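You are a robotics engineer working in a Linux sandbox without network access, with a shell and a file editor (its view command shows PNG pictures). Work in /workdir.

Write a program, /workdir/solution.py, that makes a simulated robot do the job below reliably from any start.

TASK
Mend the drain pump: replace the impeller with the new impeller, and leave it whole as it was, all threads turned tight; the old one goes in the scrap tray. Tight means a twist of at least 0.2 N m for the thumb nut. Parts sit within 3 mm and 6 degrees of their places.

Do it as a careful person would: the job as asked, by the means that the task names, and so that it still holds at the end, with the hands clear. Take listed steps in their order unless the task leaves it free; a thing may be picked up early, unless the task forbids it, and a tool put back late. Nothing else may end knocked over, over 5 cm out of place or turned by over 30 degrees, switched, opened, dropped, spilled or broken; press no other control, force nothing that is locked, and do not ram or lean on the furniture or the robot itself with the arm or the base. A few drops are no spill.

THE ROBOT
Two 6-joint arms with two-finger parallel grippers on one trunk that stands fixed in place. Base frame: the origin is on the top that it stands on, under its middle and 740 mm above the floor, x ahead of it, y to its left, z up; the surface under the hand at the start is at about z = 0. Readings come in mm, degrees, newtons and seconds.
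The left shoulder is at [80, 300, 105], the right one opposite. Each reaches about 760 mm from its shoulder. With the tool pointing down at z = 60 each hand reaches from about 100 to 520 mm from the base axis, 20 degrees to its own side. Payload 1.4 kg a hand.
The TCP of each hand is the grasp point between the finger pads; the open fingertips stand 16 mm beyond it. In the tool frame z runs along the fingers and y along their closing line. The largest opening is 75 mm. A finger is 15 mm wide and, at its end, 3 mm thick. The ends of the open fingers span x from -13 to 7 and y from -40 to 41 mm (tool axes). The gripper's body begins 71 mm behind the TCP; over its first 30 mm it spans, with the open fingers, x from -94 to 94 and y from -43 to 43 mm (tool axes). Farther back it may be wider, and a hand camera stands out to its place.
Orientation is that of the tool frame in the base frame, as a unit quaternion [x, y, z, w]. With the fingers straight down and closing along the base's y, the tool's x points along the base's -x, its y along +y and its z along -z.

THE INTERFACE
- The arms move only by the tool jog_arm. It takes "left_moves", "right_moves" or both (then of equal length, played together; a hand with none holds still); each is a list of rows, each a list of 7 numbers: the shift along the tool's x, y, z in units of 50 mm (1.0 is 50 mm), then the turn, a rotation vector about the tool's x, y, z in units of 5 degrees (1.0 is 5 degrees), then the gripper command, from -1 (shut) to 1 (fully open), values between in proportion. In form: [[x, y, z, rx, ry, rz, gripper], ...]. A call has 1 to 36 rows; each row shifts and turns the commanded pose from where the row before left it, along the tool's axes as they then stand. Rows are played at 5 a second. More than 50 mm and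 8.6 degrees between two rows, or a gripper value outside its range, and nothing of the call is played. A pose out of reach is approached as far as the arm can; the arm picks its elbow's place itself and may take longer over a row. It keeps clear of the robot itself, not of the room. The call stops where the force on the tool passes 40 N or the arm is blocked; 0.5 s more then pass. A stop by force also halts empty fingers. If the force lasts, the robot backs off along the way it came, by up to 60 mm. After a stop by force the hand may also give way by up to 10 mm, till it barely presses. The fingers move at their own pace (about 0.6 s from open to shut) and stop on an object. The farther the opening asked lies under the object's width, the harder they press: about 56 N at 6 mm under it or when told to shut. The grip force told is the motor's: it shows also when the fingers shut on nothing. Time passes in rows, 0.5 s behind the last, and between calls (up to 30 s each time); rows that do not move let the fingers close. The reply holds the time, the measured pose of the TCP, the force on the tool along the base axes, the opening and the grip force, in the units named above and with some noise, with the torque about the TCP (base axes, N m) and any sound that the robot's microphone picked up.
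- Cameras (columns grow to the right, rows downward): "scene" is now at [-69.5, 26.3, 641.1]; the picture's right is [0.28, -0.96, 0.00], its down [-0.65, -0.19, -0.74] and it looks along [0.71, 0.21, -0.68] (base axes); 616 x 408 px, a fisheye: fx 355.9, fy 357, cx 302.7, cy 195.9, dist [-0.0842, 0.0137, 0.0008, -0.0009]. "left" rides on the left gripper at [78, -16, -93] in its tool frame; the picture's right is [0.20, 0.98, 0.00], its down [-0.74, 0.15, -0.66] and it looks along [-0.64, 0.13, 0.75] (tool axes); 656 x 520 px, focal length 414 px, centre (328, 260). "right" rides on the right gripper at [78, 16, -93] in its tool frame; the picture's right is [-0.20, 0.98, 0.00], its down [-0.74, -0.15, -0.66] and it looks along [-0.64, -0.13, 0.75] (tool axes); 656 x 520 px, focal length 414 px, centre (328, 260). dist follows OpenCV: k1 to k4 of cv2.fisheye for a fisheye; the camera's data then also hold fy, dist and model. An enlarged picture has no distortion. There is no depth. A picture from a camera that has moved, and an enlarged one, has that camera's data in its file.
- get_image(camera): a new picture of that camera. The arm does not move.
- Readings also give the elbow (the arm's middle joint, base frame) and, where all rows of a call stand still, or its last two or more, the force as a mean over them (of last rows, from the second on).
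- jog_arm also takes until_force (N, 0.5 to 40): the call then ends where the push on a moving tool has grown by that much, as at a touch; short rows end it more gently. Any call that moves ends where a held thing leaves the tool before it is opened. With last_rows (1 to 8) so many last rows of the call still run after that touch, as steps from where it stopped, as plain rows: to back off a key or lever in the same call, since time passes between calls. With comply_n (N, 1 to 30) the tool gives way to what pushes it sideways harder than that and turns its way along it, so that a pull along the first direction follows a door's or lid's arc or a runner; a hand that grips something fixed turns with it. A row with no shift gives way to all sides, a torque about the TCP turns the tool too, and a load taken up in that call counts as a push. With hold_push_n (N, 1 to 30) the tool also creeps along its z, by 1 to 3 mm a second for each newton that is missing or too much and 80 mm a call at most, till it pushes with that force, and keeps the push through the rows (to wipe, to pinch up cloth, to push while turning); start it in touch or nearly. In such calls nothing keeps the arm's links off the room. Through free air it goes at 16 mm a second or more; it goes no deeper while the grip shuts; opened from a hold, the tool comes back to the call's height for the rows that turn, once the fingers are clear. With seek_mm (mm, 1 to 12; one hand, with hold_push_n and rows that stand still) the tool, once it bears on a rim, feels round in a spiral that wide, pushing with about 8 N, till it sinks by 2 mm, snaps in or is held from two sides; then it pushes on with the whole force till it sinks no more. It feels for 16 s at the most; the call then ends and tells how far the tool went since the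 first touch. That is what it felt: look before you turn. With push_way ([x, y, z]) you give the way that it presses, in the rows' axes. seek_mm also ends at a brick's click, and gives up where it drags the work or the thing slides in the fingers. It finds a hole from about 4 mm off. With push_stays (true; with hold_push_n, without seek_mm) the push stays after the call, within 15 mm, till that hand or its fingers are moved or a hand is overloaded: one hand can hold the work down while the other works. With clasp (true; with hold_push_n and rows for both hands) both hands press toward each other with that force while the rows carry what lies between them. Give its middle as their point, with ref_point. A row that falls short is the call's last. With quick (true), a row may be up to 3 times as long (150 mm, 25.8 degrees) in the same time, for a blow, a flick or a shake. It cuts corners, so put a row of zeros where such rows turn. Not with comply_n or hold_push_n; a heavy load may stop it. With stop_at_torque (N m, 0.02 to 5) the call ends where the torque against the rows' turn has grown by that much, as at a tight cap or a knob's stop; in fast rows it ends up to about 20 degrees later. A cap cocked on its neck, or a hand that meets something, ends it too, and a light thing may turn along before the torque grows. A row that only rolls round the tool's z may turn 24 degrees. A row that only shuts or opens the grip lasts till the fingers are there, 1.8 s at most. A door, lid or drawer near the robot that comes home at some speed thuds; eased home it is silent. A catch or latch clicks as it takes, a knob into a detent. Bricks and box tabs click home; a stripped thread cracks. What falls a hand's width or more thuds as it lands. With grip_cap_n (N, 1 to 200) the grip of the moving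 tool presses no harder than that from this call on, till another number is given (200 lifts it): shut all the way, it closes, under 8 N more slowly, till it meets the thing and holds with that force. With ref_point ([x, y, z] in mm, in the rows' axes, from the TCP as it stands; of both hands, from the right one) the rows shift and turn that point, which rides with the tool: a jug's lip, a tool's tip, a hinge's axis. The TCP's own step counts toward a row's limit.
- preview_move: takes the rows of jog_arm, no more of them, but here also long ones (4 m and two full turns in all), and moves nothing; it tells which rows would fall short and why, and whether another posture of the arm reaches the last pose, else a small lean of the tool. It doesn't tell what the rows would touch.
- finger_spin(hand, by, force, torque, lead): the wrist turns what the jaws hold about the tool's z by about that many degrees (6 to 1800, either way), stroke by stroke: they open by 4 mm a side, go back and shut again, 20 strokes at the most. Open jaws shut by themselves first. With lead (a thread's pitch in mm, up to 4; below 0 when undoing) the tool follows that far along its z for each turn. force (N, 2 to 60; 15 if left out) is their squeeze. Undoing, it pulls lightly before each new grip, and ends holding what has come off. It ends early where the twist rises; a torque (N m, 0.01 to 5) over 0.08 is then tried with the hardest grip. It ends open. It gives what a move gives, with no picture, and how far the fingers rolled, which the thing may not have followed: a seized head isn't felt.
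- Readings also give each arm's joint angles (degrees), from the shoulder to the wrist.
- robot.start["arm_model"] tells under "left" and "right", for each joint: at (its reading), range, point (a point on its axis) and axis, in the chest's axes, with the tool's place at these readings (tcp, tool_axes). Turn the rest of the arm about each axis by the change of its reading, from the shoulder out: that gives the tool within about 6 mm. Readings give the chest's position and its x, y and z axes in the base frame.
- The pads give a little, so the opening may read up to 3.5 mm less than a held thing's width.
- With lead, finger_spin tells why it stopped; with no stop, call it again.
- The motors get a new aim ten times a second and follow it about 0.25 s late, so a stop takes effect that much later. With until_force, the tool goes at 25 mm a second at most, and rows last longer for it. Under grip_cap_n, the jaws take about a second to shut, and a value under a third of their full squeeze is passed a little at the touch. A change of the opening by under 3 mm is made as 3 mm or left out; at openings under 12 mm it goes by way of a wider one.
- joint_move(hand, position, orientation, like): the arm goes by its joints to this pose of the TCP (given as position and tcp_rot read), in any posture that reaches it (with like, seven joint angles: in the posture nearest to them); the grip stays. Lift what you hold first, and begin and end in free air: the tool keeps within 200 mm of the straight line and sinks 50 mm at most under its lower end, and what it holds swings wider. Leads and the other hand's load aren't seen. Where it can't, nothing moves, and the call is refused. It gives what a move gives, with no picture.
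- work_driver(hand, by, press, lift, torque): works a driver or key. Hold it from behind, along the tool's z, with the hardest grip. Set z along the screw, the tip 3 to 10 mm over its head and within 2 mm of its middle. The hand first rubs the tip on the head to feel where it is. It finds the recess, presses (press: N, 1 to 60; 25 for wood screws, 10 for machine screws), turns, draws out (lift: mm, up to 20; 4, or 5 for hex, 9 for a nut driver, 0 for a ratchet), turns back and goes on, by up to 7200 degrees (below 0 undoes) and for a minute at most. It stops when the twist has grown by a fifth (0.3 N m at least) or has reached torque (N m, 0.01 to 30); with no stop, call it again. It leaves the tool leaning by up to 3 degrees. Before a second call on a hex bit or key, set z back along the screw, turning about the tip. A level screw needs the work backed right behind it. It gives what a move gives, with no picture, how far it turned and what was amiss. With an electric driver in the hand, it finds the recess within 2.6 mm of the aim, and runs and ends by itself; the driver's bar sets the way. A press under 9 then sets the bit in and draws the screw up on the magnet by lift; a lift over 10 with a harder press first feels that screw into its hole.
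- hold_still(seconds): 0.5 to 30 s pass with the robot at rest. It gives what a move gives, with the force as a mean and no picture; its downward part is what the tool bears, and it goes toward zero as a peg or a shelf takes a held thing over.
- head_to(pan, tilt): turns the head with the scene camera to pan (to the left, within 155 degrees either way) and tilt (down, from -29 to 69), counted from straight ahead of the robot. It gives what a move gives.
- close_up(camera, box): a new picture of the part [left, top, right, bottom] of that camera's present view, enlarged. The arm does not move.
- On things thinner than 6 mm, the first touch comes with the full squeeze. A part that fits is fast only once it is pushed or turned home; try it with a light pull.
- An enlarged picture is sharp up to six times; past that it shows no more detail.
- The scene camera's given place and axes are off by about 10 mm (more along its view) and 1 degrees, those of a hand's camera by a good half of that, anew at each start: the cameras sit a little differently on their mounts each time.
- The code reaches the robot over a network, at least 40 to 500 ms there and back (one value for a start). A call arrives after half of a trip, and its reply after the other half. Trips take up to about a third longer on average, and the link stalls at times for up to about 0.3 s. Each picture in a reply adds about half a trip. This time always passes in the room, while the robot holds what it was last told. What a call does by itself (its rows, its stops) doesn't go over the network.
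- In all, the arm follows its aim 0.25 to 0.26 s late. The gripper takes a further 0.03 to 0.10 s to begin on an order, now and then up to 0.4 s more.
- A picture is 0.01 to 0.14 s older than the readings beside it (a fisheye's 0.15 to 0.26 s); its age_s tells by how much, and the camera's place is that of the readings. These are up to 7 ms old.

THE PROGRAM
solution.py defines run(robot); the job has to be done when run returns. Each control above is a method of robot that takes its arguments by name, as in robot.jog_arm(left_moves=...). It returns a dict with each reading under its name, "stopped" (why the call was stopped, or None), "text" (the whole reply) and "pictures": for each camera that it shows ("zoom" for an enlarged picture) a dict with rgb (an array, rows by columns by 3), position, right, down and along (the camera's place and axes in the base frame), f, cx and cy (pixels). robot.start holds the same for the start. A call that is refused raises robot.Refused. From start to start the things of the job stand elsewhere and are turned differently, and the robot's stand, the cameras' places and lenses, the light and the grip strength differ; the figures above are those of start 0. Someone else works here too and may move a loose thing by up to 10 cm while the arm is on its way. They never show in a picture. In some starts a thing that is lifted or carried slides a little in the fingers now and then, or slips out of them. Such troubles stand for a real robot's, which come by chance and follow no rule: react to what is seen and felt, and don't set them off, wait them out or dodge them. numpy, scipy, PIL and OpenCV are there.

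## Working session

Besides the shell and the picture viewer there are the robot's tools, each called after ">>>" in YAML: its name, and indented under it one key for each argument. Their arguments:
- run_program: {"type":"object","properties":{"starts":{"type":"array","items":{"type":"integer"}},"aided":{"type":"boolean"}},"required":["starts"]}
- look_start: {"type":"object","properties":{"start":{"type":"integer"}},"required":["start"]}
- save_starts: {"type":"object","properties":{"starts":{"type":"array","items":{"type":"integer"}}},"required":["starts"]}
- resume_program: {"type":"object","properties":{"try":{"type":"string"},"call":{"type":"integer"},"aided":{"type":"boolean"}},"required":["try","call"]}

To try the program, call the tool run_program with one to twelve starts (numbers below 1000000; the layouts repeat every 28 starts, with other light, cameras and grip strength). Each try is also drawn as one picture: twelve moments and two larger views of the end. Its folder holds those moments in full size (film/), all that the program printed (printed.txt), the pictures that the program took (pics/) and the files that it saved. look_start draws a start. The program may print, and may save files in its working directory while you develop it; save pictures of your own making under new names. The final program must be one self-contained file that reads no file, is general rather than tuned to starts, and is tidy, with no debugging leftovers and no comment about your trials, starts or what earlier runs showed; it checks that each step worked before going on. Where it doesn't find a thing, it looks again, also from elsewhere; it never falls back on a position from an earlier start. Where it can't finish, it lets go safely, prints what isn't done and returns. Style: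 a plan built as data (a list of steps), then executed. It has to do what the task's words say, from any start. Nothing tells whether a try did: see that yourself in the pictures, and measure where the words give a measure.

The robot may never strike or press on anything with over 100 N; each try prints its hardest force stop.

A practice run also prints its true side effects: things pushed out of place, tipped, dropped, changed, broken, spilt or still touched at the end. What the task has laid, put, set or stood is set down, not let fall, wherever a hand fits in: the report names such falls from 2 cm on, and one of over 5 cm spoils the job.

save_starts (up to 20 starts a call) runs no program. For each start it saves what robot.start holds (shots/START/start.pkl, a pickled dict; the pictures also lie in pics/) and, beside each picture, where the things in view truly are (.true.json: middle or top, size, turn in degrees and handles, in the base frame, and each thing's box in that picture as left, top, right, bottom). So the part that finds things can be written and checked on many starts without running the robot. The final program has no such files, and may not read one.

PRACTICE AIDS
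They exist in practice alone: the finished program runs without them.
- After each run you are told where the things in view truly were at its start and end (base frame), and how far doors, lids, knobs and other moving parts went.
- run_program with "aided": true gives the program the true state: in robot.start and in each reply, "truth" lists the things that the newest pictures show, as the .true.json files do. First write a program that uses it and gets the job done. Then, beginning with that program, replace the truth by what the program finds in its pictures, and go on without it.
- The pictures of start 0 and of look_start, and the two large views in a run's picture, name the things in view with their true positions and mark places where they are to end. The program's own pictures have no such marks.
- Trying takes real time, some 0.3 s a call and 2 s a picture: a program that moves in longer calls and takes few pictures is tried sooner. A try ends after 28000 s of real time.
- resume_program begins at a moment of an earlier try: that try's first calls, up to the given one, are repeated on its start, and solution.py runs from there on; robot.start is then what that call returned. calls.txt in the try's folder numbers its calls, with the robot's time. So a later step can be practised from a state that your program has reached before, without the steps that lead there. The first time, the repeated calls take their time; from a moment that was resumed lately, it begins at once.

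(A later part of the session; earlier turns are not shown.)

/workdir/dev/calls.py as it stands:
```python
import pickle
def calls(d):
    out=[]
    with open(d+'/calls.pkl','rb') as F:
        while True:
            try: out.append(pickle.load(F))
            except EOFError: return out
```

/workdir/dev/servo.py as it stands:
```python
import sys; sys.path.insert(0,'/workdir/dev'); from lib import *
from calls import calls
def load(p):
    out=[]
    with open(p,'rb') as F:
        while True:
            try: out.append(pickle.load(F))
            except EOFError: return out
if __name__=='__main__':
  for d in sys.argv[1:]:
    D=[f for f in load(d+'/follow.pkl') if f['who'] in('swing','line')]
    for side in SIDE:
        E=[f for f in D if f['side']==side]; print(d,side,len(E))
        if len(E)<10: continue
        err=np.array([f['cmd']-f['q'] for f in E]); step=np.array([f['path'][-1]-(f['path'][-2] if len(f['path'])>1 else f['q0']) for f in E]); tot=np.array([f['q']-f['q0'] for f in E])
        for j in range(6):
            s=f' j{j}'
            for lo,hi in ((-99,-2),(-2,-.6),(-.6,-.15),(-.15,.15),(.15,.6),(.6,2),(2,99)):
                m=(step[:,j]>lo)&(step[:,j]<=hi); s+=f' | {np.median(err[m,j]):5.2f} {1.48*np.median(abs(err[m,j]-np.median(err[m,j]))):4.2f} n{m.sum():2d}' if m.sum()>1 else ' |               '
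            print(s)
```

>>> run_program:
  starts: [217,221,205,226,212,209,203,218,200,235]
  aided: false

```text
start 217: the program ran to its end; ended at 1674 s after 700 calls; force stops 0; side effects: none; picture: runs/049_start217/film.png
truly, at the start (base frame, mm): pump volute middle [250.0, 44.0, 80.0], turned -90.0 degrees; lint chamber middle [250.0, 57.0, 112.0], turned -90.0 degrees; new impeller middle [115.0, 17.0, 12.0], turned 64.0 degrees; thumb nut middle [250.0, 96.0, 132.0], turned -90.0 degrees; thumb nut middle [250.0, 4.0, 132.0], turned -90.0 degrees; scrap top [251.0, -150.0, 4.0], turned -88.0 degrees; pump leaflet middle [506.0, 40.0, 133.0], turned -81.0 degrees; scrap tray middle [251.0, -150.0, 11.0], turned -88.0 degrees
truly, at the end (base frame, mm): seal ring middle [251.0, 49.0, 62.0], turned -90.0 degrees; pump volute middle [250.0, 44.0, 80.0], turned -91.0 degrees; lint chamber middle [250.0, 58.0, 112.0], turned -90.0 degrees; new impeller middle [250.0, 50.0, 76.0], turned -1.0 degrees; thumb nut middle [250.0, 96.0, 132.0], turned -116.0 degrees; thumb nut middle [250.0, 4.0, 132.0], turned -158.0 degrees; impeller middle [252.0, -152.0, 16.0], turned -127.0 degrees; scrap top [251.0, -150.0, 4.0], turned -88.0 degrees; scrap tray middle [251.0, -150.0, 11.0], turned -88.0 degrees
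fit new impeller: the new impeller is not where it was
The pump has its new impeller and is closed tight; the old one is in the scrap tray.

start 221: the program ran to its end; ended at 1498 s after 754 calls; force stops 0; side effects: none; picture: runs/049_start221/film.png
truly, at the start (base frame, mm): pump volute middle [250.0, 44.0, 80.0], turned -90.0 degrees; lint chamber middle [250.0, 57.0, 112.0], turned -90.0 degrees; new impeller middle [342.0, -84.0, 12.0], turned -93.0 degrees; thumb nut middle [250.0, 96.0, 132.0], turned -90.0 degrees; thumb nut middle [250.0, 4.0, 132.0], turned -90.0 degrees; scrap top [188.0, -216.0, 4.0], turned -76.0 degrees; scrap tray middle [188.0, -216.0, 11.0], turned -76.0 degrees; pump leaflet middle [508.0, 0.0, 133.0], turned -83.0 degrees
truly, at the end (base frame, mm): seal ring middle [250.0, 50.0, 62.0], turned -90.0 degrees; pump volute middle [250.0, 44.0, 80.0], turned -90.0 degrees; lint chamber middle [250.0, 58.0, 112.0], turned -90.0 degrees; new impeller middle [250.0, 50.0, 76.0], turned -61.0 degrees; thumb nut middle [250.0, 96.0, 132.0], turned -98.0 degrees; thumb nut middle [250.0, 4.0, 132.0], turned 5.0 degrees; impeller middle [185.0, -217.0, 16.0], turned -176.0 degrees; scrap top [188.0, -216.0, 4.0], turned -76.0 degrees; scrap tray middle [188.0, -216.0, 11.0], turned -76.0 degrees
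The pump has its new impeller and is closed tight; the old one is in the scrap tray.

start 205: the program ran to its end; ended at 2080 s after 849 calls; force stops 0; side effects: none; picture: runs/049_start205/film.png
truly, at the start (base frame, mm): pump volute middle [100.0, -94.0, 80.0], turned 90.0 degrees; lint chamber middle [100.0, -107.0, 112.0], turned 90.0 degrees; new impeller middle [-12.0, -121.0, 12.0], turned 108.0 degrees; thumb nut middle [100.0, -146.0, 132.0], turned 90.0 degrees; thumb nut middle [100.0, -54.0, 132.0], turned 90.0 degrees; scrap top [253.0, 97.0, 4.0], turned -14.0 degrees; scrap tray middle [253.0, 97.0, 11.0], turned -14.0 degrees
truly, at the end (base frame, mm): seal ring middle [101.0, -99.0, 62.0], turned 90.0 degrees; pump volute middle [101.0, -94.0, 80.0], turned 90.0 degrees; lint chamber middle [100.0, -107.0, 112.0], turned 90.0 degrees; new impeller middle [100.0, -100.0, 76.0], turned 0.0 degrees; thumb nut middle [100.0, -146.0, 132.0], turned 57.0 degrees; thumb nut middle [100.0, -54.0, 132.0], turned 160.0 degrees; impeller middle [253.0, 99.0, 16.0], turned 125.0 degrees; scrap top [253.0, 97.0, 4.0], turned -14.0 degrees; scrap tray middle [253.0, 97.0, 11.0], turned -14.0 degrees
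fit new impeller: the new impeller does not snap home
The pump has its new impeller and is closed tight; the old one is in the scrap tray.

start 226: the program ran to its end; ended at 1266 s after 763 calls; force stops 0; side effects: none; picture: runs/049_start226/film.png
truly, at the start (base frame, mm): pump volute middle [200.0, 44.0, 80.0], turned -90.0 degrees; lint chamber middle [200.0, 57.0, 112.0], turned -90.0 degrees; thumb nut middle [200.0, 96.0, 132.0], turned -90.0 degrees; thumb nut middle [200.0, 4.0, 132.0], turned -90.0 degrees; scrap top [141.0, -164.0, 4.0], turned -149.0 degrees; pump leaflet middle [479.0, -19.0, 133.0], turned -90.0 degrees; scrap tray middle [141.0, -164.0, 11.0], turned -149.0 degrees
truly, at the end (base frame, mm): seal ring middle [200.0, 50.0, 62.0], turned -90.0 degrees; pump volute middle [200.0, 45.0, 80.0], turned -90.0 degrees; lint chamber middle [200.0, 58.0, 112.0], turned -90.0 degrees; new impeller middle [200.0, 50.0, 76.0], turned 180.0 degrees; thumb nut middle [200.0, 96.0, 132.0], turned -108.0 degrees; thumb nut middle [200.0, 4.0, 132.0], turned -61.0 degrees; impeller middle [139.0, -163.0, 16.0], turned -129.0 degrees; scrap top [141.0, -164.0, 4.0], turned -149.0 degrees; scrap tray middle [141.0, -164.0, 11.0], turned -149.0 degrees
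The pump has its new impeller and is closed tight; the old one is in the scrap tray.

start 212: the program ran to its end; ended at 1303 s after 566 calls; force stops 0; side effects: dp chamber is still touched; picture: runs/049_start212/film.png
truly, at the start (base frame, mm): pump volute middle [200.0, -156.0, 80.0], turned -90.0 degrees; lint chamber middle [200.0, -143.0, 112.0], turned -90.0 degrees; new impeller middle [250.0, -290.0, 12.0], turned -11.0 degrees; thumb nut middle [200.0, -104.0, 132.0], turned -90.0 degrees; thumb nut middle [200.0, -196.0, 132.0], turned -90.0 degrees; scrap tray middle [185.0, -436.0, 11.0], turned -75.0 degrees; pump leaflet middle [436.0, -43.0, 133.0], turned -98.0 degrees
truly, at the end (base frame, mm): seal ring middle [200.0, -150.0, 63.0], turned -90.0 degrees; pump volute middle [200.0, -156.0, 80.0], turned -90.0 degrees; lint chamber middle [120.0, 116.0, 17.0], turned -60.0 degrees; new impeller middle [250.0, -290.0, 12.0], turned -11.0 degrees; thumb nut middle [195.0, -1.0, 8.0], turned -33.0 degrees; thumb nut middle [321.0, -362.0, 8.0], turned -101.0 degrees; scrap top [185.0, -436.0, 4.0], turned -75.0 degrees; pump leaflet middle [436.0, -43.0, 133.0], turned -98.0 degrees
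set aside second thumb nut: the second thumb nut does not come down as it should
set aside second thumb nut: the second thumb nut does not come down as it should
set aside second thumb nut: the second thumb nut does not come down as it should
set aside lint chamber: the lint chamber does not come down as it should
set aside lint chamber: the lint chamber does not come down as it should
set aside lint chamber: the lint chamber does not come down as it should
set aside lint chamber: the lint chamber does not come down as it should
set aside lint chamber: the lint chamber does not come down as it should
set aside lint chamber: the lint chamber does not come down as it should
set aside lint chamber: the lint chamber does not come down as it should
set aside lint chamber: the lint chamber does not come down as it should
set aside lint chamber: the lint chamber does not come down as it should
set aside lint chamber: the lint chamber does not come down as it should
set aside lint chamber: the lint chamber does not come down as it should
set aside lint chamber: the lint chamber does not come down as it should
clear hands: the lint chamber does not come down as it should
clear hands: the lint chamber does not come down as it should
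clear hands: the lint chamber does not come down as it should
clear hands: the lint chamber does not come down as it should
clear hands: the lint chamber does not come down as it should
clear hands: the lint chamber does not come down as it should
clear hands: the lint chamber does not come down as it should
clear hands: the lint chamber does not come down as it should
clear hands: the lint chamber does not come down as it should
clear hands: the lint chamber does not come down as it should
clear hands: the lint chamber does not come down as it should
clear hands: the lint chamber does not come down as it should
Not done: set aside lint chamber; set aside volute; scrap old impeller, scrap tray; fit new impeller; fit volute; fit lint chamber; run down first thumb nut; run down second thumb nut; tighten second thumb nut; tighten first thumb nut; clear hands

start 209: the program ran to its end; ended at 1802 s after 655 calls; force stops 0; side effects: none; picture: runs/049_start209/film.png
truly, at the start (base frame, mm): seal ring middle [200.0, 0.0, 62.0], turned -90.0 degrees; pump volute middle [200.0, -6.0, 80.0], turned -90.0 degrees; lint chamber middle [200.0, 7.0, 112.0], turned -90.0 degrees; new impeller middle [186.0, -187.0, 12.0], turned 94.0 degrees; thumb nut middle [200.0, 46.0, 132.0], turned -90.0 degrees; thumb nut middle [200.0, -46.0, 132.0], turned -90.0 degrees; scrap top [287.0, -192.0, 4.0], turned -75.0 degrees; scrap tray middle [287.0, -192.0, 11.0], turned -75.0 degrees; pump leaflet middle [525.0, -17.0, 133.0], turned -93.0 degrees
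truly, at the end (base frame, mm): seal ring middle [200.0, 0.0, 62.0], turned -90.0 degrees; pump volute middle [200.0, -6.0, 80.0], turned -90.0 degrees; lint chamber middle [200.0, 7.0, 112.0], turned -91.0 degrees; new impeller middle [200.0, 0.0, 76.0], turned -121.0 degrees; thumb nut middle [200.0, 46.0, 132.0], turned -127.0 degrees; thumb nut middle [200.0, -46.0, 132.0], turned -23.0 degrees; impeller middle [285.0, -193.0, 16.0], turned -135.0 degrees; scrap top [287.0, -192.0, 4.0], turned -75.0 degrees; scrap tray middle [287.0, -192.0, 11.0], turned -75.0 degrees
The pump has its new impeller and is closed tight; the old one is in the scrap tray.

start 203: the program ran to its end; ended at 1442 s after 741 calls; force stops 0; side effects: none; picture: runs/049_start203/film.png
truly, at the start (base frame, mm): pump volute middle [250.0, 44.0, 80.0], turned -90.0 degrees; lint chamber middle [250.0, 57.0, 112.0], turned -90.0 degrees; new impeller middle [63.0, -88.0, 12.0], turned 0.0 degrees; thumb nut middle [250.0, 96.0, 132.0], turned -90.0 degrees; thumb nut middle [250.0, 4.0, 132.0], turned -90.0 degrees; scrap top [233.0, -228.0, 4.0], turned -92.0 degrees; scrap tray middle [233.0, -228.0, 11.0], turned -92.0 degrees; pump leaflet middle [541.0, 42.0, 133.0], turned -85.0 degrees
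truly, at the end (base frame, mm): seal ring middle [250.0, 50.0, 62.0], turned -90.0 degrees; pump volute middle [250.0, 44.0, 80.0], turned -90.0 degrees; lint chamber middle [250.0, 57.0, 112.0], turned -90.0 degrees; new impeller middle [250.0, 50.0, 76.0], turned 60.0 degrees; thumb nut middle [250.0, 96.0, 132.0], turned -115.0 degrees; thumb nut middle [250.0, 4.0, 132.0], turned -47.0 degrees; impeller middle [234.0, -226.0, 16.0], turned -162.0 degrees; scrap top [233.0, -228.0, 4.0], turned -92.0 degrees; scrap tray middle [233.0, -228.0, 11.0], turned -92.0 degrees
The pump has its new impeller and is closed tight; the old one is in the scrap tray.

start 218: the program ran to its end; ended at 1605 s after 877 calls; force stops 0; side effects: none; picture: runs/049_start218/film.png
truly, at the start (base frame, mm): pump volute middle [250.0, 44.0, 80.0], turned -90.0 degrees; lint chamber middle [250.0, 57.0, 112.0], turned -90.0 degrees; new impeller middle [47.0, -87.0, 12.0], turned 11.0 degrees; thumb nut middle [250.0, 96.0, 132.0], turned -90.0 degrees; thumb nut middle [250.0, 4.0, 132.0], turned -90.0 degrees; scrap top [205.0, -183.0, 4.0], turned -128.0 degrees; scrap tray middle [205.0, -183.0, 11.0], turned -128.0 degrees; pump leaflet middle [450.0, 53.0, 133.0], turned -91.0 degrees
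truly, at the end (base frame, mm): seal ring middle [250.0, 50.0, 62.0], turned -90.0 degrees; pump volute middle [250.0, 45.0, 80.0], turned -90.0 degrees; lint chamber middle [250.0, 58.0, 112.0], turned -90.0 degrees; new impeller middle [250.0, 50.0, 76.0], turned 61.0 degrees; thumb nut middle [250.0, 96.0, 132.0], turned -99.0 degrees; thumb nut middle [250.0, 4.0, 132.0], turned -104.0 degrees; impeller middle [206.0, -184.0, 16.0], turned -148.0 degrees; scrap top [205.0, -183.0, 4.0], turned -128.0 degrees; scrap tray middle [205.0, -183.0, 11.0], turned -128.0 degrees; pump leaflet middle [450.0, 53.0, 133.0], turned -91.0 degrees
run down second thumb nut: the second thumb nut does not go on
The pump has its new impeller and is closed tight; the old one is in the scrap tray.

start 200: the program ran to its end; ended at 1143 s after 716 calls; force stops 0; side effects: none; picture: runs/049_start200/film.png
truly, at the start (base frame, mm): seal ring middle [250.0, 0.0, 62.0], turned -90.0 degrees; pump volute middle [250.0, -6.0, 80.0], turned -90.0 degrees; lint chamber middle [250.0, 7.0, 112.0], turned -90.0 degrees; new impeller middle [96.0, -176.0, 12.0], turned -144.0 degrees; thumb nut middle [250.0, 46.0, 132.0], turned -90.0 degrees; thumb nut middle [250.0, -46.0, 132.0], turned -90.0 degrees; scrap top [277.0, -218.0, 4.0], turned -66.0 degrees; scrap tray middle [277.0, -218.0, 11.0], turned -66.0 degrees; pump leaflet middle [553.0, -126.0, 133.0], turned -84.0 degrees
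truly, at the end (base frame, mm): seal ring middle [250.0, 0.0, 62.0], turned -90.0 degrees; pump volute middle [250.0, -6.0, 80.0], turned -90.0 degrees; lint chamber middle [250.0, 7.0, 112.0], turned -90.0 degrees; thumb nut middle [250.0, 46.0, 132.0], turned -74.0 degrees; thumb nut middle [250.0, -46.0, 132.0], turned -45.0 degrees; impeller middle [277.0, -218.0, 16.0], turned -135.0 degrees; scrap top [277.0, -218.0, 4.0], turned -66.0 degrees; scrap tray middle [277.0, -218.0, 11.0], turned -66.0 degrees; pump leaflet middle [553.0, -126.0, 133.0], turned -84.0 degrees
fit new impeller: it found no way there; nothing moved
fit lint chamber: the lint chamber is not where it was
The pump has its new impeller and is closed tight; the old one is in the scrap tray.

start 235: the program ran to its end; ended at 1317 s after 710 calls; force stops 0; side effects: none; picture: runs/049_start235/film.png
truly, at the start (base frame, mm): seal ring middle [250.0, 50.0, 62.0], turned -90.0 degrees; pump volute middle [250.0, 44.0, 80.0], turned -90.0 degrees; lint chamber middle [250.0, 57.0, 112.0], turned -90.0 degrees; new impeller middle [251.0, -79.0, 12.0], turned -7.0 degrees; thumb nut middle [250.0, 96.0, 132.0], turned -90.0 degrees; thumb nut middle [250.0, 4.0, 132.0], turned -90.0 degrees; scrap top [248.0, -233.0, 4.0], turned -79.0 degrees; scrap tray middle [248.0, -233.0, 11.0], turned -79.0 degrees; pump leaflet middle [413.0, 69.0, 133.0], turned -89.0 degrees
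truly, at the end (base frame, mm): pump volute middle [250.0, 45.0, 80.0], turned -90.0 degrees; lint chamber middle [250.0, 57.0, 112.0], turned -90.0 degrees; new impeller middle [250.0, 50.0, 76.0], turned -59.0 degrees; thumb nut middle [250.0, 96.0, 132.0], turned -111.0 degrees; thumb nut middle [250.0, 4.0, 132.0], turned -48.0 degrees; impeller middle [249.0, -231.0, 16.0], turned -148.0 degrees; scrap top [248.0, -233.0, 4.0], turned -79.0 degrees; scrap tray middle [248.0, -233.0, 11.0], turned -79.0 degrees; pump leaflet middle [413.0, 69.0, 133.0], turned -89.0 degrees
The pump has its new impeller and is closed tight; the old one is in the scrap tray.
```

```bash
cd /workdir
ls runs/049_start212 | head -20; ls runs/049_start212/pics | tr '\n' ' ' | cut -c1-1500; echo; sed -n 1,3p runs/049_start212/calls.txt; cat dev/replay.py | head -40; cat runs/049_start212/pics/$(ls runs/049_start212/pics | grep json | tail -1)
```

```text
calls.txt
film
film.png
pics
printed.txt
solution.py
000_left.json 000_left.png 000_right.json 000_right.png 000_scene.json 000_scene.png 002_scene.json 002_scene.png 003_zoom.json 003_zoom.png 004_zoom.json 004_zoom.png 006_zoom.json 006_zoom.png 008_zoom.json 008_zoom.png 009_zoom.json 009_zoom.png 011_zoom.json 011_zoom.png 014_scene.json 014_scene.png 016_scene.json 016_scene.png 017_zoom.json 017_zoom.png 020_scene.json 020_scene.png 021_zoom.json 021_zoom.png 024_scene.json 024_scene.png 026_scene.json 026_scene.png 027_zoom.json 027_zoom.png 033_right.json 033_right.png 034_left.json 034_left.png 037_left.json 037_left.png 041_scene.json 041_scene.png 042_zoom.json 042_zoom.png 045_scene.json 045_scene.png 047_scene.json 047_scene.png 048_zoom.json 048_zoom.png 051_right.json 051_right.png 054_right.json 054_right.png 057_right.json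 057_right.png 059_right.json 059_right.png 062_right.json 062_right.png 067_right.json 067_right.png 072_right.json 072_right.png 077_right.json 077_right.png 081_right.json 081_right.png 086_right.json 086_right.png 091_right.json 091_right.png 098_right.json 098_right.png 105_right.json 105_right.png 111_right.json 111_right.png 119_right.json 119_right.png 126_right.json 126_right.png 131_right.json 131_right.png 136_right.json 136_right.png 150_right.json 150_right.png 152_right.json 152_right.png 155_right.json 155_right.png 157_right.json 157_right.png 160_right.json 160_right.png 162_right.json 162_right.png 166_right.json 166_right.png 171_right.json 171_right.png 175_right.json 175_r

1 1.4 s head_to
2 1.4 s get_image
3 1.6 s close_up
import sys; sys.path.insert(0,'/workdir/dev'); from lib import *
from servo import load
from calls import calls
import glob
def pics(d):
    """call number -> picture file"""
    files=sorted(glob.glob(d+'/pics/*.png'),key=lambda f:int(os.path.basename(f).split('_')[0])); files=[f for f in files if not os.path.basename(f).startswith('000_')]
    ns=[n for n,name,k,e in calls(d) if name in('get_image','close_up')]
    assert len(ns)==len(files),(len(ns),len(files)); return dict(zip(ns,files))
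def picture(f,s):
    p=Picture(loadpic(f)); p.camera=forward(s['side'],s['q']+s['offsets'])@s['eye']; hide_gripper(p,inv(s['eye']),s['width']); return p
{"position": [161.3, 9.0, 120.6], "right": [-0.9344, -0.3466, 0.083], "down": [-0.1271, 0.5415, 0.831], "along": [-0.3329, 0.766, -0.55], "f": 413.8, "cx": 328.0, "cy": 260.0, "age_s": 0.118}
```

View /workdir/runs/049_start212/film.png

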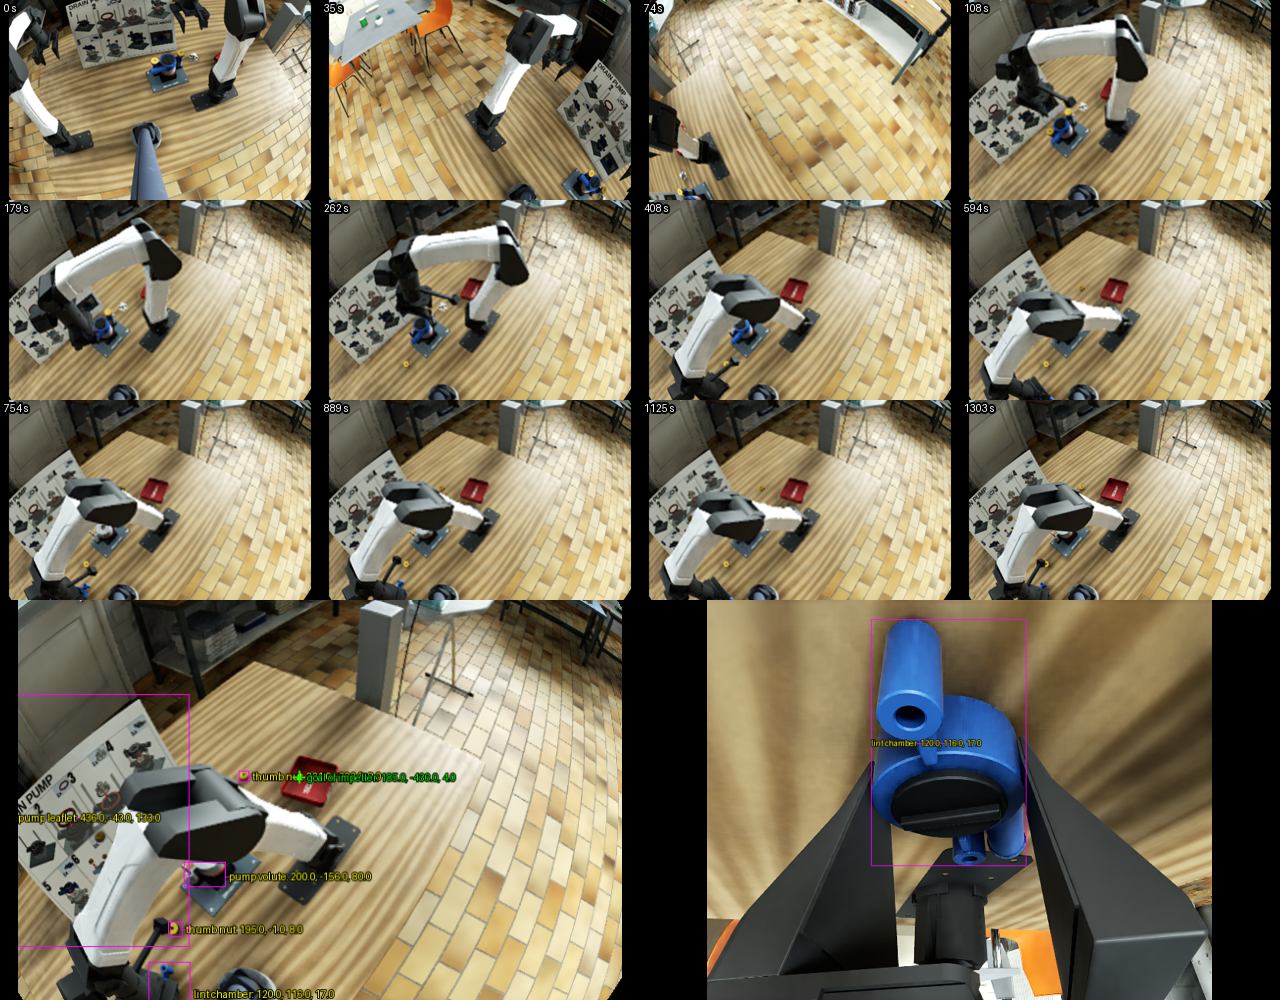

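```bash
cd /workdir; ls; wc -l src/*; cat src/75_skills.py
```

```text
dev
mk.sh
mont.py
pics
runs
shots
solution.py
src
start0
  157 src/10_geometry.py
  149 src/20_shapes.py
  239 src/30_vision.py
  196 src/40_arm.py
  217 src/50_things.py
  208 src/60_bench.py
  193 src/70_scout.py
  320 src/75_skills.py
   59 src/80_plan.py
 1738 total
# ------------------------------------------------------------------ the work

TIGHT = .38  # N m; the task's measure, with a margin for what the motors can feel


class Strokes:
    """An arm's turns round a nut, between a first and a last heading; toward the last one undoes it."""

    def __init__(self, nut, arm, tilt, first, last):
        self.nut, self.arm, self.tilt, self.first, self.last = nut, arm, tilt, first, last
        self.most = int(10 * 360 / (last - first))

    def turn(self, to, rise=0, **options):
        """Turn the tool to a heading. Returns False if a torque stopped it."""
        arm, nut, middle = self.arm, self.nut, (self.first + self.last) / 2
        now = middle + wrap(heading(inv(nut.pose) @ arm.pose) - 180 - middle)
        yaws = np.linspace(now, to, int(abs(to - now) / 22) + 2)[1:]
        path = [arm.joints(shift(z=rise) @ nut.pose @ nut.tool(yaw, self.tilt)) for yaw in yaws]
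        return arm.follow(path, quick=True, **options)

    def twists(self, start, end):
        """Tighten from one heading to another in small steps, and read the twist after each."""
        for yaw in np.arange(start - 7.5, end, -7.5):
            self.turn(yaw)
            yield self.arm.moment[2]


class Mechanic(Scout):
    """The steps of the job. Each goes on from whatever state it finds, and raises Trouble if it didn't work."""

    def look_round(self, *things):
        self.search(things, self.head_views())
        if self.pump.at is None:
            for arm in self.arms:
                self.rest(arm)
            raise Trouble('the pump is nowhere to be seen')

    def get_bearings(self):
        """Measure each hand's camera and, by the pump, the errors of each arm and of the head."""
        for arm in self.arms:
            arm.resume_command()
            self.rest(arm)
        arms = sorted(self.arms, key=lambda arm: norm(arm_root(arm.side) - self.pump.at[:3, 3]))
        for arm in arms:
            if arm.eye is arm.mount:
                arm.find_eye()
            lookout, before = self.choose_lookout(arm, self.pump.at[:3, 3]), self.pump.at
            if lookout is not None:
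                self.rest(self.other(arm))
                self.swing(arm, lookout)
                if arm.eye is arm.mount and not arm.find_eye():
                    raise Trouble(f'the {arm.side} camera does not show its fingers well')
                if not self.see(arm, arm.look(), self.pump, 110, 25 if arm is arms[0] else 5):
                    raise Trouble('the pump is not where it seemed to be')
            error = self.pump.at @ inv(before)
            self.head_error = error @ self.head_error
            for thing in self.carried(None):
                if thing.at is not None and thing is not self.pump:
                    thing.put(error @ thing.at)

    def come_down(self, arm, thing, tool):
        """Bring open fingers round a thing, sighting it on the way."""
        def at(height):
            return shift(z=height) @ thing.pose @ tool

        self.hover(arm, thing, tool)
        self.sight_again(arm, thing, 60, 12)
        if self.room_at(arm, thing, thing.pose)(tool) < 0:
            raise Trouble(f'the {thing.name} has to be taken another way')
        above, top = thing.box[2, 1] - thing.grasp.tips + 6, self.lift(thing.pose)
        if top > above + 12 or arm.miss(at(top))[1] > 3:
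            arm.line(at(min(above, top)))
            self.sight_again(arm, thing, slack=1)
        arm.line(at(0), 8)
        self.sight_again(arm, thing, slack=1)
        if arm.pose[2, 3] > at(7)[2, 3]:
            raise Trouble(f'the fingers do not get round the {thing.name}')
        arm.nudge(at(0), 1.2)

    def take(self, thing, goal=None, spins=()):
        """Get hold of a thing, if possible so that it can be brought to a goal."""
        self.stand_up(thing)
        if thing.on not in self.arms:
            self.pick_up(thing, *self.choose_grasp(thing, thing.pose if goal is None else goal, spins))

    def stand_up(self, thing):
        """Find a thing and, if it has fallen over, turn it back as far at a time as the table lets a hand tilt."""
        for _ in range(5):
            self.find(thing)
            if not thing.tipped:
                return
            if not thing.on:
                arm, hold = self.choose_righting(thing)
                self.pick_up(thing, arm, thing.tool(hold.yaw, hold.tilt))
                thing.lay(thing.lie._replace(tip=thing.lie.tip - hold.turn, roll=thing.lie.roll + hold.roll))
            self.park(thing, thing.pose)
        raise Trouble(f'the {thing.name} does not stay upright')

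    def pick_up(self, thing, arm, tool):
        self.come_down(arm, thing, tool)
        arm.grip(thing)
        tool = arm.pose
        if not arm.pull(thing.grasp.pull):
            raise Trouble(f'the {thing.name} does not come off')
        self.lift_off(arm, thing, tool)

    def lift_off(self, arm, thing, tool):
        """Lift a thing that was gripped with the tool at this pose, and has come free."""
        place = thing.pose
        thing.put(inv(tool) @ place, arm)
        arm.line(shift(z=self.lift(place)) @ tool, 8)
        self.check_grip(thing, arm.look())

    def carry(self, thing, place):
        """Bring a held thing over a place."""
        self.travel(thing.on, lambda: shift(z=self.lift(place)) @ place @ inv(thing.at))

    def let_go(self, thing, place, on=None):
        arm = thing.on
        arm.relax()
        arm.fingers(thing.grasp.opening)
        thing.put(inv(on.pose) @ place if on else place, on)
        thing.last_seen = None
        if thing.tipped:
            arm.line(arm.pose @ shift(z=-30), 5)
        arm.line(shift(z=self.lift(place)) @ arm.pose, 12)

    def set_down(self, thing, place):
        """Stand a held thing on a place under it."""
        arm = thing.on
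        self.measure_grip(thing, arm.look())
        if not arm.holds(thing) or abs(arm.lower(place @ inv(thing.at))) > (20 if thing.tipped else 12):
            raise Trouble(f'the {thing.name} does not come down as it should')
        self.let_go(thing, standing(thing.pose[:2, 3], heading(thing.pose), place[2, 3]))
        if thing.tipped:
            thing.lose()
        else:
            self.sight_again(arm, thing, slack=3)

    def park(self, thing, near, for_both=False):
        place = self.choose_spot(thing, near[:3, 3], self.arms if for_both else [thing.on])
        self.carry(thing, place)
        self.set_down(thing, place)

    def fetch(self, thing, goal, spins):
        """Bring a thing over a goal, by way of the table if no one grasp will do. Returns the goal as it is turned."""
        for again in range(3):
            self.take(thing, goal, spins)
            room, place = self.choose_spin(thing, goal, spins)
            if room > TOO_NEAR:
                self.carry(thing, place)
                return place
            self.park(thing, goal, for_both=again > 0)
        raise Trouble(f'no hand can bring the {thing.name} to its place')

    def set_aside(self, part):
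        self.find(part)
        if part.on:
            self.take(part)
            self.park(part, self.pump.at)

    def scrap(self, part, tray):
        self.find(tray)
        self.find(part)
        if part.on or (abs(act(inv(tray.at), part.at[:3, 3])[:2]) > tray.box[:2, 1]).any():
            self.fetch(part, tray.at @ shift(z=TRAY_FLOOR), ALL_ROUND)
            self.sight_again(part.on, tray, 120, 15)
            self.set_down(part, standing(tray.at[:2, 3], heading(part.pose), TRAY_FLOOR))

    def line_up(self, part, place):
        """Bring a held part to a place on the pump, the last bit straight down."""
        arm = part.on
        for height in 14, 5:
            if height == 5 or part.pose[2, 3] > place[2, 3] + height + 4:
                arm.line(shift(z=height) @ place @ inv(part.at), 8)
                self.gauge(arm)
        for _ in range(4):
            over = arm.raised(place @ inv(part.at), 5)
            if lean(part.pose) > 2.5:
                arm.line(over)
            elif arm.miss(over)[1] < .7:
                break
            arm.nudge(over, .45)
            self.gauge(arm)
        arm.line(arm.raised(arm.pose, place[2, 3] - part.pose[2, 3] - 3))

    def slip_on(self, part, seat):
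        """Lower a held part over the studs or the shaft."""
        arm, meets, stays = part.on, part.seat.meets, part.seat.stays
        if not self.gauge(arm, 40):
            raise Trouble('the pump is not seen')
        error = np.zeros(3)
        for aside in (0, 0), (0, 0), (0, 0), (1.3, 0), (-1.3, 0), (0, 1.3), (0, -1.3):
            place = shift(*error) @ seat @ shift(*aside)
            if part.pose[2, 3] > seat[2, 3] + meets - 10:
                self.line_up(part, place @ shift(z=meets))
            arm.lower(place @ shift(z=stays) @ inv(part.at), beyond=8)
            self.gauge(arm)
            rise = part.pose[2, 3] - seat[2, 3]
            if rise - error[2] < stays + NEARLY_HOME:
                return
            if abs(rise - meets) < 5:
                # It stands on the rim, whose height is known: so far is the camera's distance off.
                ray = (part.pose - arm.pose @ arm.eye)[:3, 3]
                error = ray * (rise - meets) / ray[2] * [.7, .7, 1]
        raise Trouble(f'the {part.name} does not go on')

    def press_home(self, part):
        arm, tool = part.on, part.on.pose
        with suppress(Trouble):
            for force in range(10, 53, 6):
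                if 'snap' not in arm.heard:
                    arm.press(tool, force)
        if 'snap' not in arm.heard:
            raise Trouble(f'the {part.name} does not snap home')

    def fit(self, part):
        """Put a part on the pump; a nut is left loose on its stud."""
        self.find(part)
        if not part.in_place:
            seat = self.fetch(part, self.pump.at @ part.seat.pose, range(0, 360, part.period))
            arm, arm.heard = part.on, ''
            self.slip_on(part, seat)
            if part.seat.pressed:
                self.press_home(part)
            self.let_go(part, seat @ shift(z=0 if part.seat.pressed else part.seat.stays), self.pump)
            self.sight_again(arm, part)
            if not part.in_place:
                raise Trouble(f'the {part.name} sits too high')

    def reach_nut(self, nut):
        """Bring open fingers round a nut on its stud."""
        arm, tilt, first, last, entry = self.choose_strokes(nut)
        self.come_down(arm, nut, nut.tool(entry, tilt))
        return Strokes(nut, arm, tilt, first, last)

    def regrip(self, strokes, yaw):
        """Open, turn back to a heading and measure the nut."""
        strokes.arm.opening = strokes.nut.grasp.opening
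        strokes.turn(yaw, wait=3)
        self.sight_again(strokes.arm, strokes.nut)
        strokes.arm.nudge(strokes.nut.pose @ strokes.nut.tool(yaw, strokes.tilt), 2)
        strokes.arm.grip(strokes.nut)

    def leave_nut(self, strokes):
        strokes.nut.put(strokes.nut.seat.pose, self.pump)
        self.withdraw(strokes.arm)

    def unscrew(self, nut):
        self.find(nut)
        if nut.on is self.pump:
            strokes = self.reach_nut(nut)
            arm = strokes.arm
            for _ in range(strokes.most):
                self.regrip(strokes, strokes.first)
                strokes.turn(strokes.last, 1)
                tool = arm.pose
                if nut.rise > nut.seat.stays - 2.2 and arm.holds(nut) and arm.pull(9):
                    return self.lift_off(arm, nut, tool)
            raise Trouble(f'the {nut.name} does not come off')

    def run_down(self, nut):
        self.fit(nut)
        strokes = self.reach_nut(nut)
        for _ in range(strokes.most):
            self.regrip(strokes, strokes.last)
            if not strokes.turn(strokes.first, -2, stop_at_torque=.35) and nut.rise < HOME:
                return self.leave_nut(strokes)
        raise Trouble(f'the {nut.name} does not run down its stud')

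    def tighten(self, nut):
        strokes = self.reach_nut(nut)
        strokes.turn(strokes.last)
        idle = np.median(list(strokes.twists(strokes.last, strokes.last - 40)))
        for _ in range(4):
            self.regrip(strokes, strokes.last)
            felt = []
            for twist_felt in strokes.twists(strokes.last, strokes.first):
                felt.append(twist_felt - idle)
                if len(felt) > 2 and np.mean(felt[-3:]) > TIGHT and nut.rise < HOME:
                    return self.leave_nut(strokes)
        raise Trouble(f'the {nut.name} does not get tight')

    def withdraw(self, arm):
        """Let go of anything that isn't carried, and rise clear of the work."""
        def rise():
            return self.lift(load[0].pose if load else arm.pose @ shift(z=22)) if self.pump.at is not None else 0

        load = self.carried(arm)
        if not load and arm.opening < arm.width - 2:
            arm.relax()
            arm.fingers(min(arm.width + 17, OPEN))
        if rise() > 3:
            arm.line(shift(z=rise()) @ arm.pose, 10)
            if rise() > 10:
                raise Trouble(f'the {arm.side} hand is caught')

    def recover(self):
        """After trouble: give up what was dropped or is stuck, and get the hands clear.

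        What sits badly in the fingers, or keeps making trouble, is set down to be looked at anew.
        """
        for arm in self.arms:
            for thing in self.carried(arm):
                if not arm.holds(thing) or self.lift(thing.pose) > 8 and not arm.pull(40):
                    thing.lose()
            self.withdraw(arm)
            for thing in self.carried(arm):
                if not self.measure_grip(thing, arm.look()) or self.setbacks % 5 == 4:
                    self.park(thing, thing.pose)
                    thing.lose()

    def clear_hands(self):
        for arm in self.arms:
            for thing in self.carried(arm):
                self.park(thing, thing.pose)
        for arm in self.arms:
            self.rest(arm)
```

```bash
cd /workdir; cat src/80_plan.py; cat runs/049_start212/printed.txt | head -60; ls runs/049_start200 runs/049_start200/film; ls runs/049_start200/pics | tail -20
```

```text
# ------------------------------------------------------------------ the plan

PLAN = [
    (Mechanic.look_round, 'pump', 'scrap tray', 'leaflet', 'new impeller'),
    (Mechanic.get_bearings,),
    (Mechanic.find, 'scrap tray'),
    (Mechanic.find, 'new impeller'),
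    (Mechanic.unscrew, 'first thumb nut'),
    (Mechanic.set_aside, 'first thumb nut'),
    (Mechanic.unscrew, 'second thumb nut'),
    (Mechanic.set_aside, 'second thumb nut'),
    (Mechanic.set_aside, 'lint chamber'),
    (Mechanic.set_aside, 'volute'),
    (Mechanic.scrap, 'old impeller', 'scrap tray'),
    (Mechanic.fit, 'new impeller'),
    (Mechanic.fit, 'volute'),
    (Mechanic.fit, 'lint chamber'),
    (Mechanic.run_down, 'first thumb nut'),
    (Mechanic.run_down, 'second thumb nut'),
    (Mechanic.tighten, 'second thumb nut'),
    (Mechanic.tighten, 'first thumb nut'),
    (Mechanic.clear_hands,)]
TRIES = 12


def in_words(step):
    action, *names = step
    return f"{action.__name__.replace('_', ' ')} {', '.join(names)}".strip()


def attempt(mechanic, step):
    """Do a step, with fresh tries after trouble. Tells whether it worked."""
    action, *names = step
    for arm in mechanic.arms:
        arm.dead_ends.clear()
    for setbacks in range(TRIES):
        mechanic.setbacks = setbacks
        try:
            if setbacks:
                mechanic.recover()
            action(mechanic, *(mechanic.things[name] for name in names))
            return True
        except (Trouble, mechanic.robot.Refused) as trouble:
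            print(f'{in_words(step)}: {trouble}')
    return False


def run(robot):
    mechanic, undone = Mechanic(robot), list(PLAN)
    while undone and attempt(mechanic, undone[0]):
        undone.pop(0)
    if undone:
        attempt(mechanic, (Mechanic.recover,))
        if attempt(mechanic, (Mechanic.clear_hands,)):
            undone.pop()
    if undone:
        print('Not done:', '; '.join(map(in_words, undone)))
    else:
        print('The pump has its new impeller and is closed tight; the old one is in the scrap tray.')
set aside second thumb nut: the second thumb nut does not come down as it should
set aside second thumb nut: the second thumb nut does not come down as it should
set aside second thumb nut: the second thumb nut does not come down as it should
set aside lint chamber: the lint chamber does not come down as it should
set aside lint chamber: the lint chamber does not come down as it should
set aside lint chamber: the lint chamber does not come down as it should
set aside lint chamber: the lint chamber does not come down as it should
set aside lint chamber: the lint chamber does not come down as it should
set aside lint chamber: the lint chamber does not come down as it should
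set aside lint chamber: the lint chamber does not come down as it should
set aside lint chamber: the lint chamber does not come down as it should
set aside lint chamber: the lint chamber does not come down as it should
set aside lint chamber: the lint chamber does not come down as it should
set aside lint chamber: the lint chamber does not come down as it should
set aside lint chamber: the lint chamber does not come down as it should
clear hands: the lint chamber does not come down as it should
clear hands: the lint chamber does not come down as it should
clear hands: the lint chamber does not come down as it should
clear hands: the lint chamber does not come down as it should
clear hands: the lint chamber does not come down as it should
clear hands: the lint chamber does not come down as it should
clear hands: the lint chamber does not come down as it should
clear hands: the lint chamber does not come down as it should
clear hands: the lint chamber does not come down as it should
clear hands: the lint chamber does not come down as it should
clear hands: the lint chamber does not come down as it should
clear hands: the lint chamber does not come down as it should
Not done: set aside lint chamber; set aside volute; scrap old impeller, scrap tray; fit new impeller; fit volute; fit lint chamber; run down first thumb nut; run down second thumb nut; tighten second thumb nut; tighten first thumb nut; clear hands
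runs/049_start200:
calls.txt
film
film.png
pics
printed.txt
solution.py

runs/049_start200/film:
00_0s.png
01_42s.png
02_80s.png
03_122s.png
04_188s.png
05_267s.png
06_412s.png
07_570s.png
08_750s.png
09_876s.png
10_1027s.png
11_1143s.png
706_right.json
706_right.png
711_right.json
711_right.png
721_right.json
721_right.png
723_right.json
723_right.png
733_right.json
733_right.png
744_left.json
744_left.png
747_left.json
747_left.png
749_left.json
749_left.png
751_left.json
751_left.png
761_left.json
761_left.png
```

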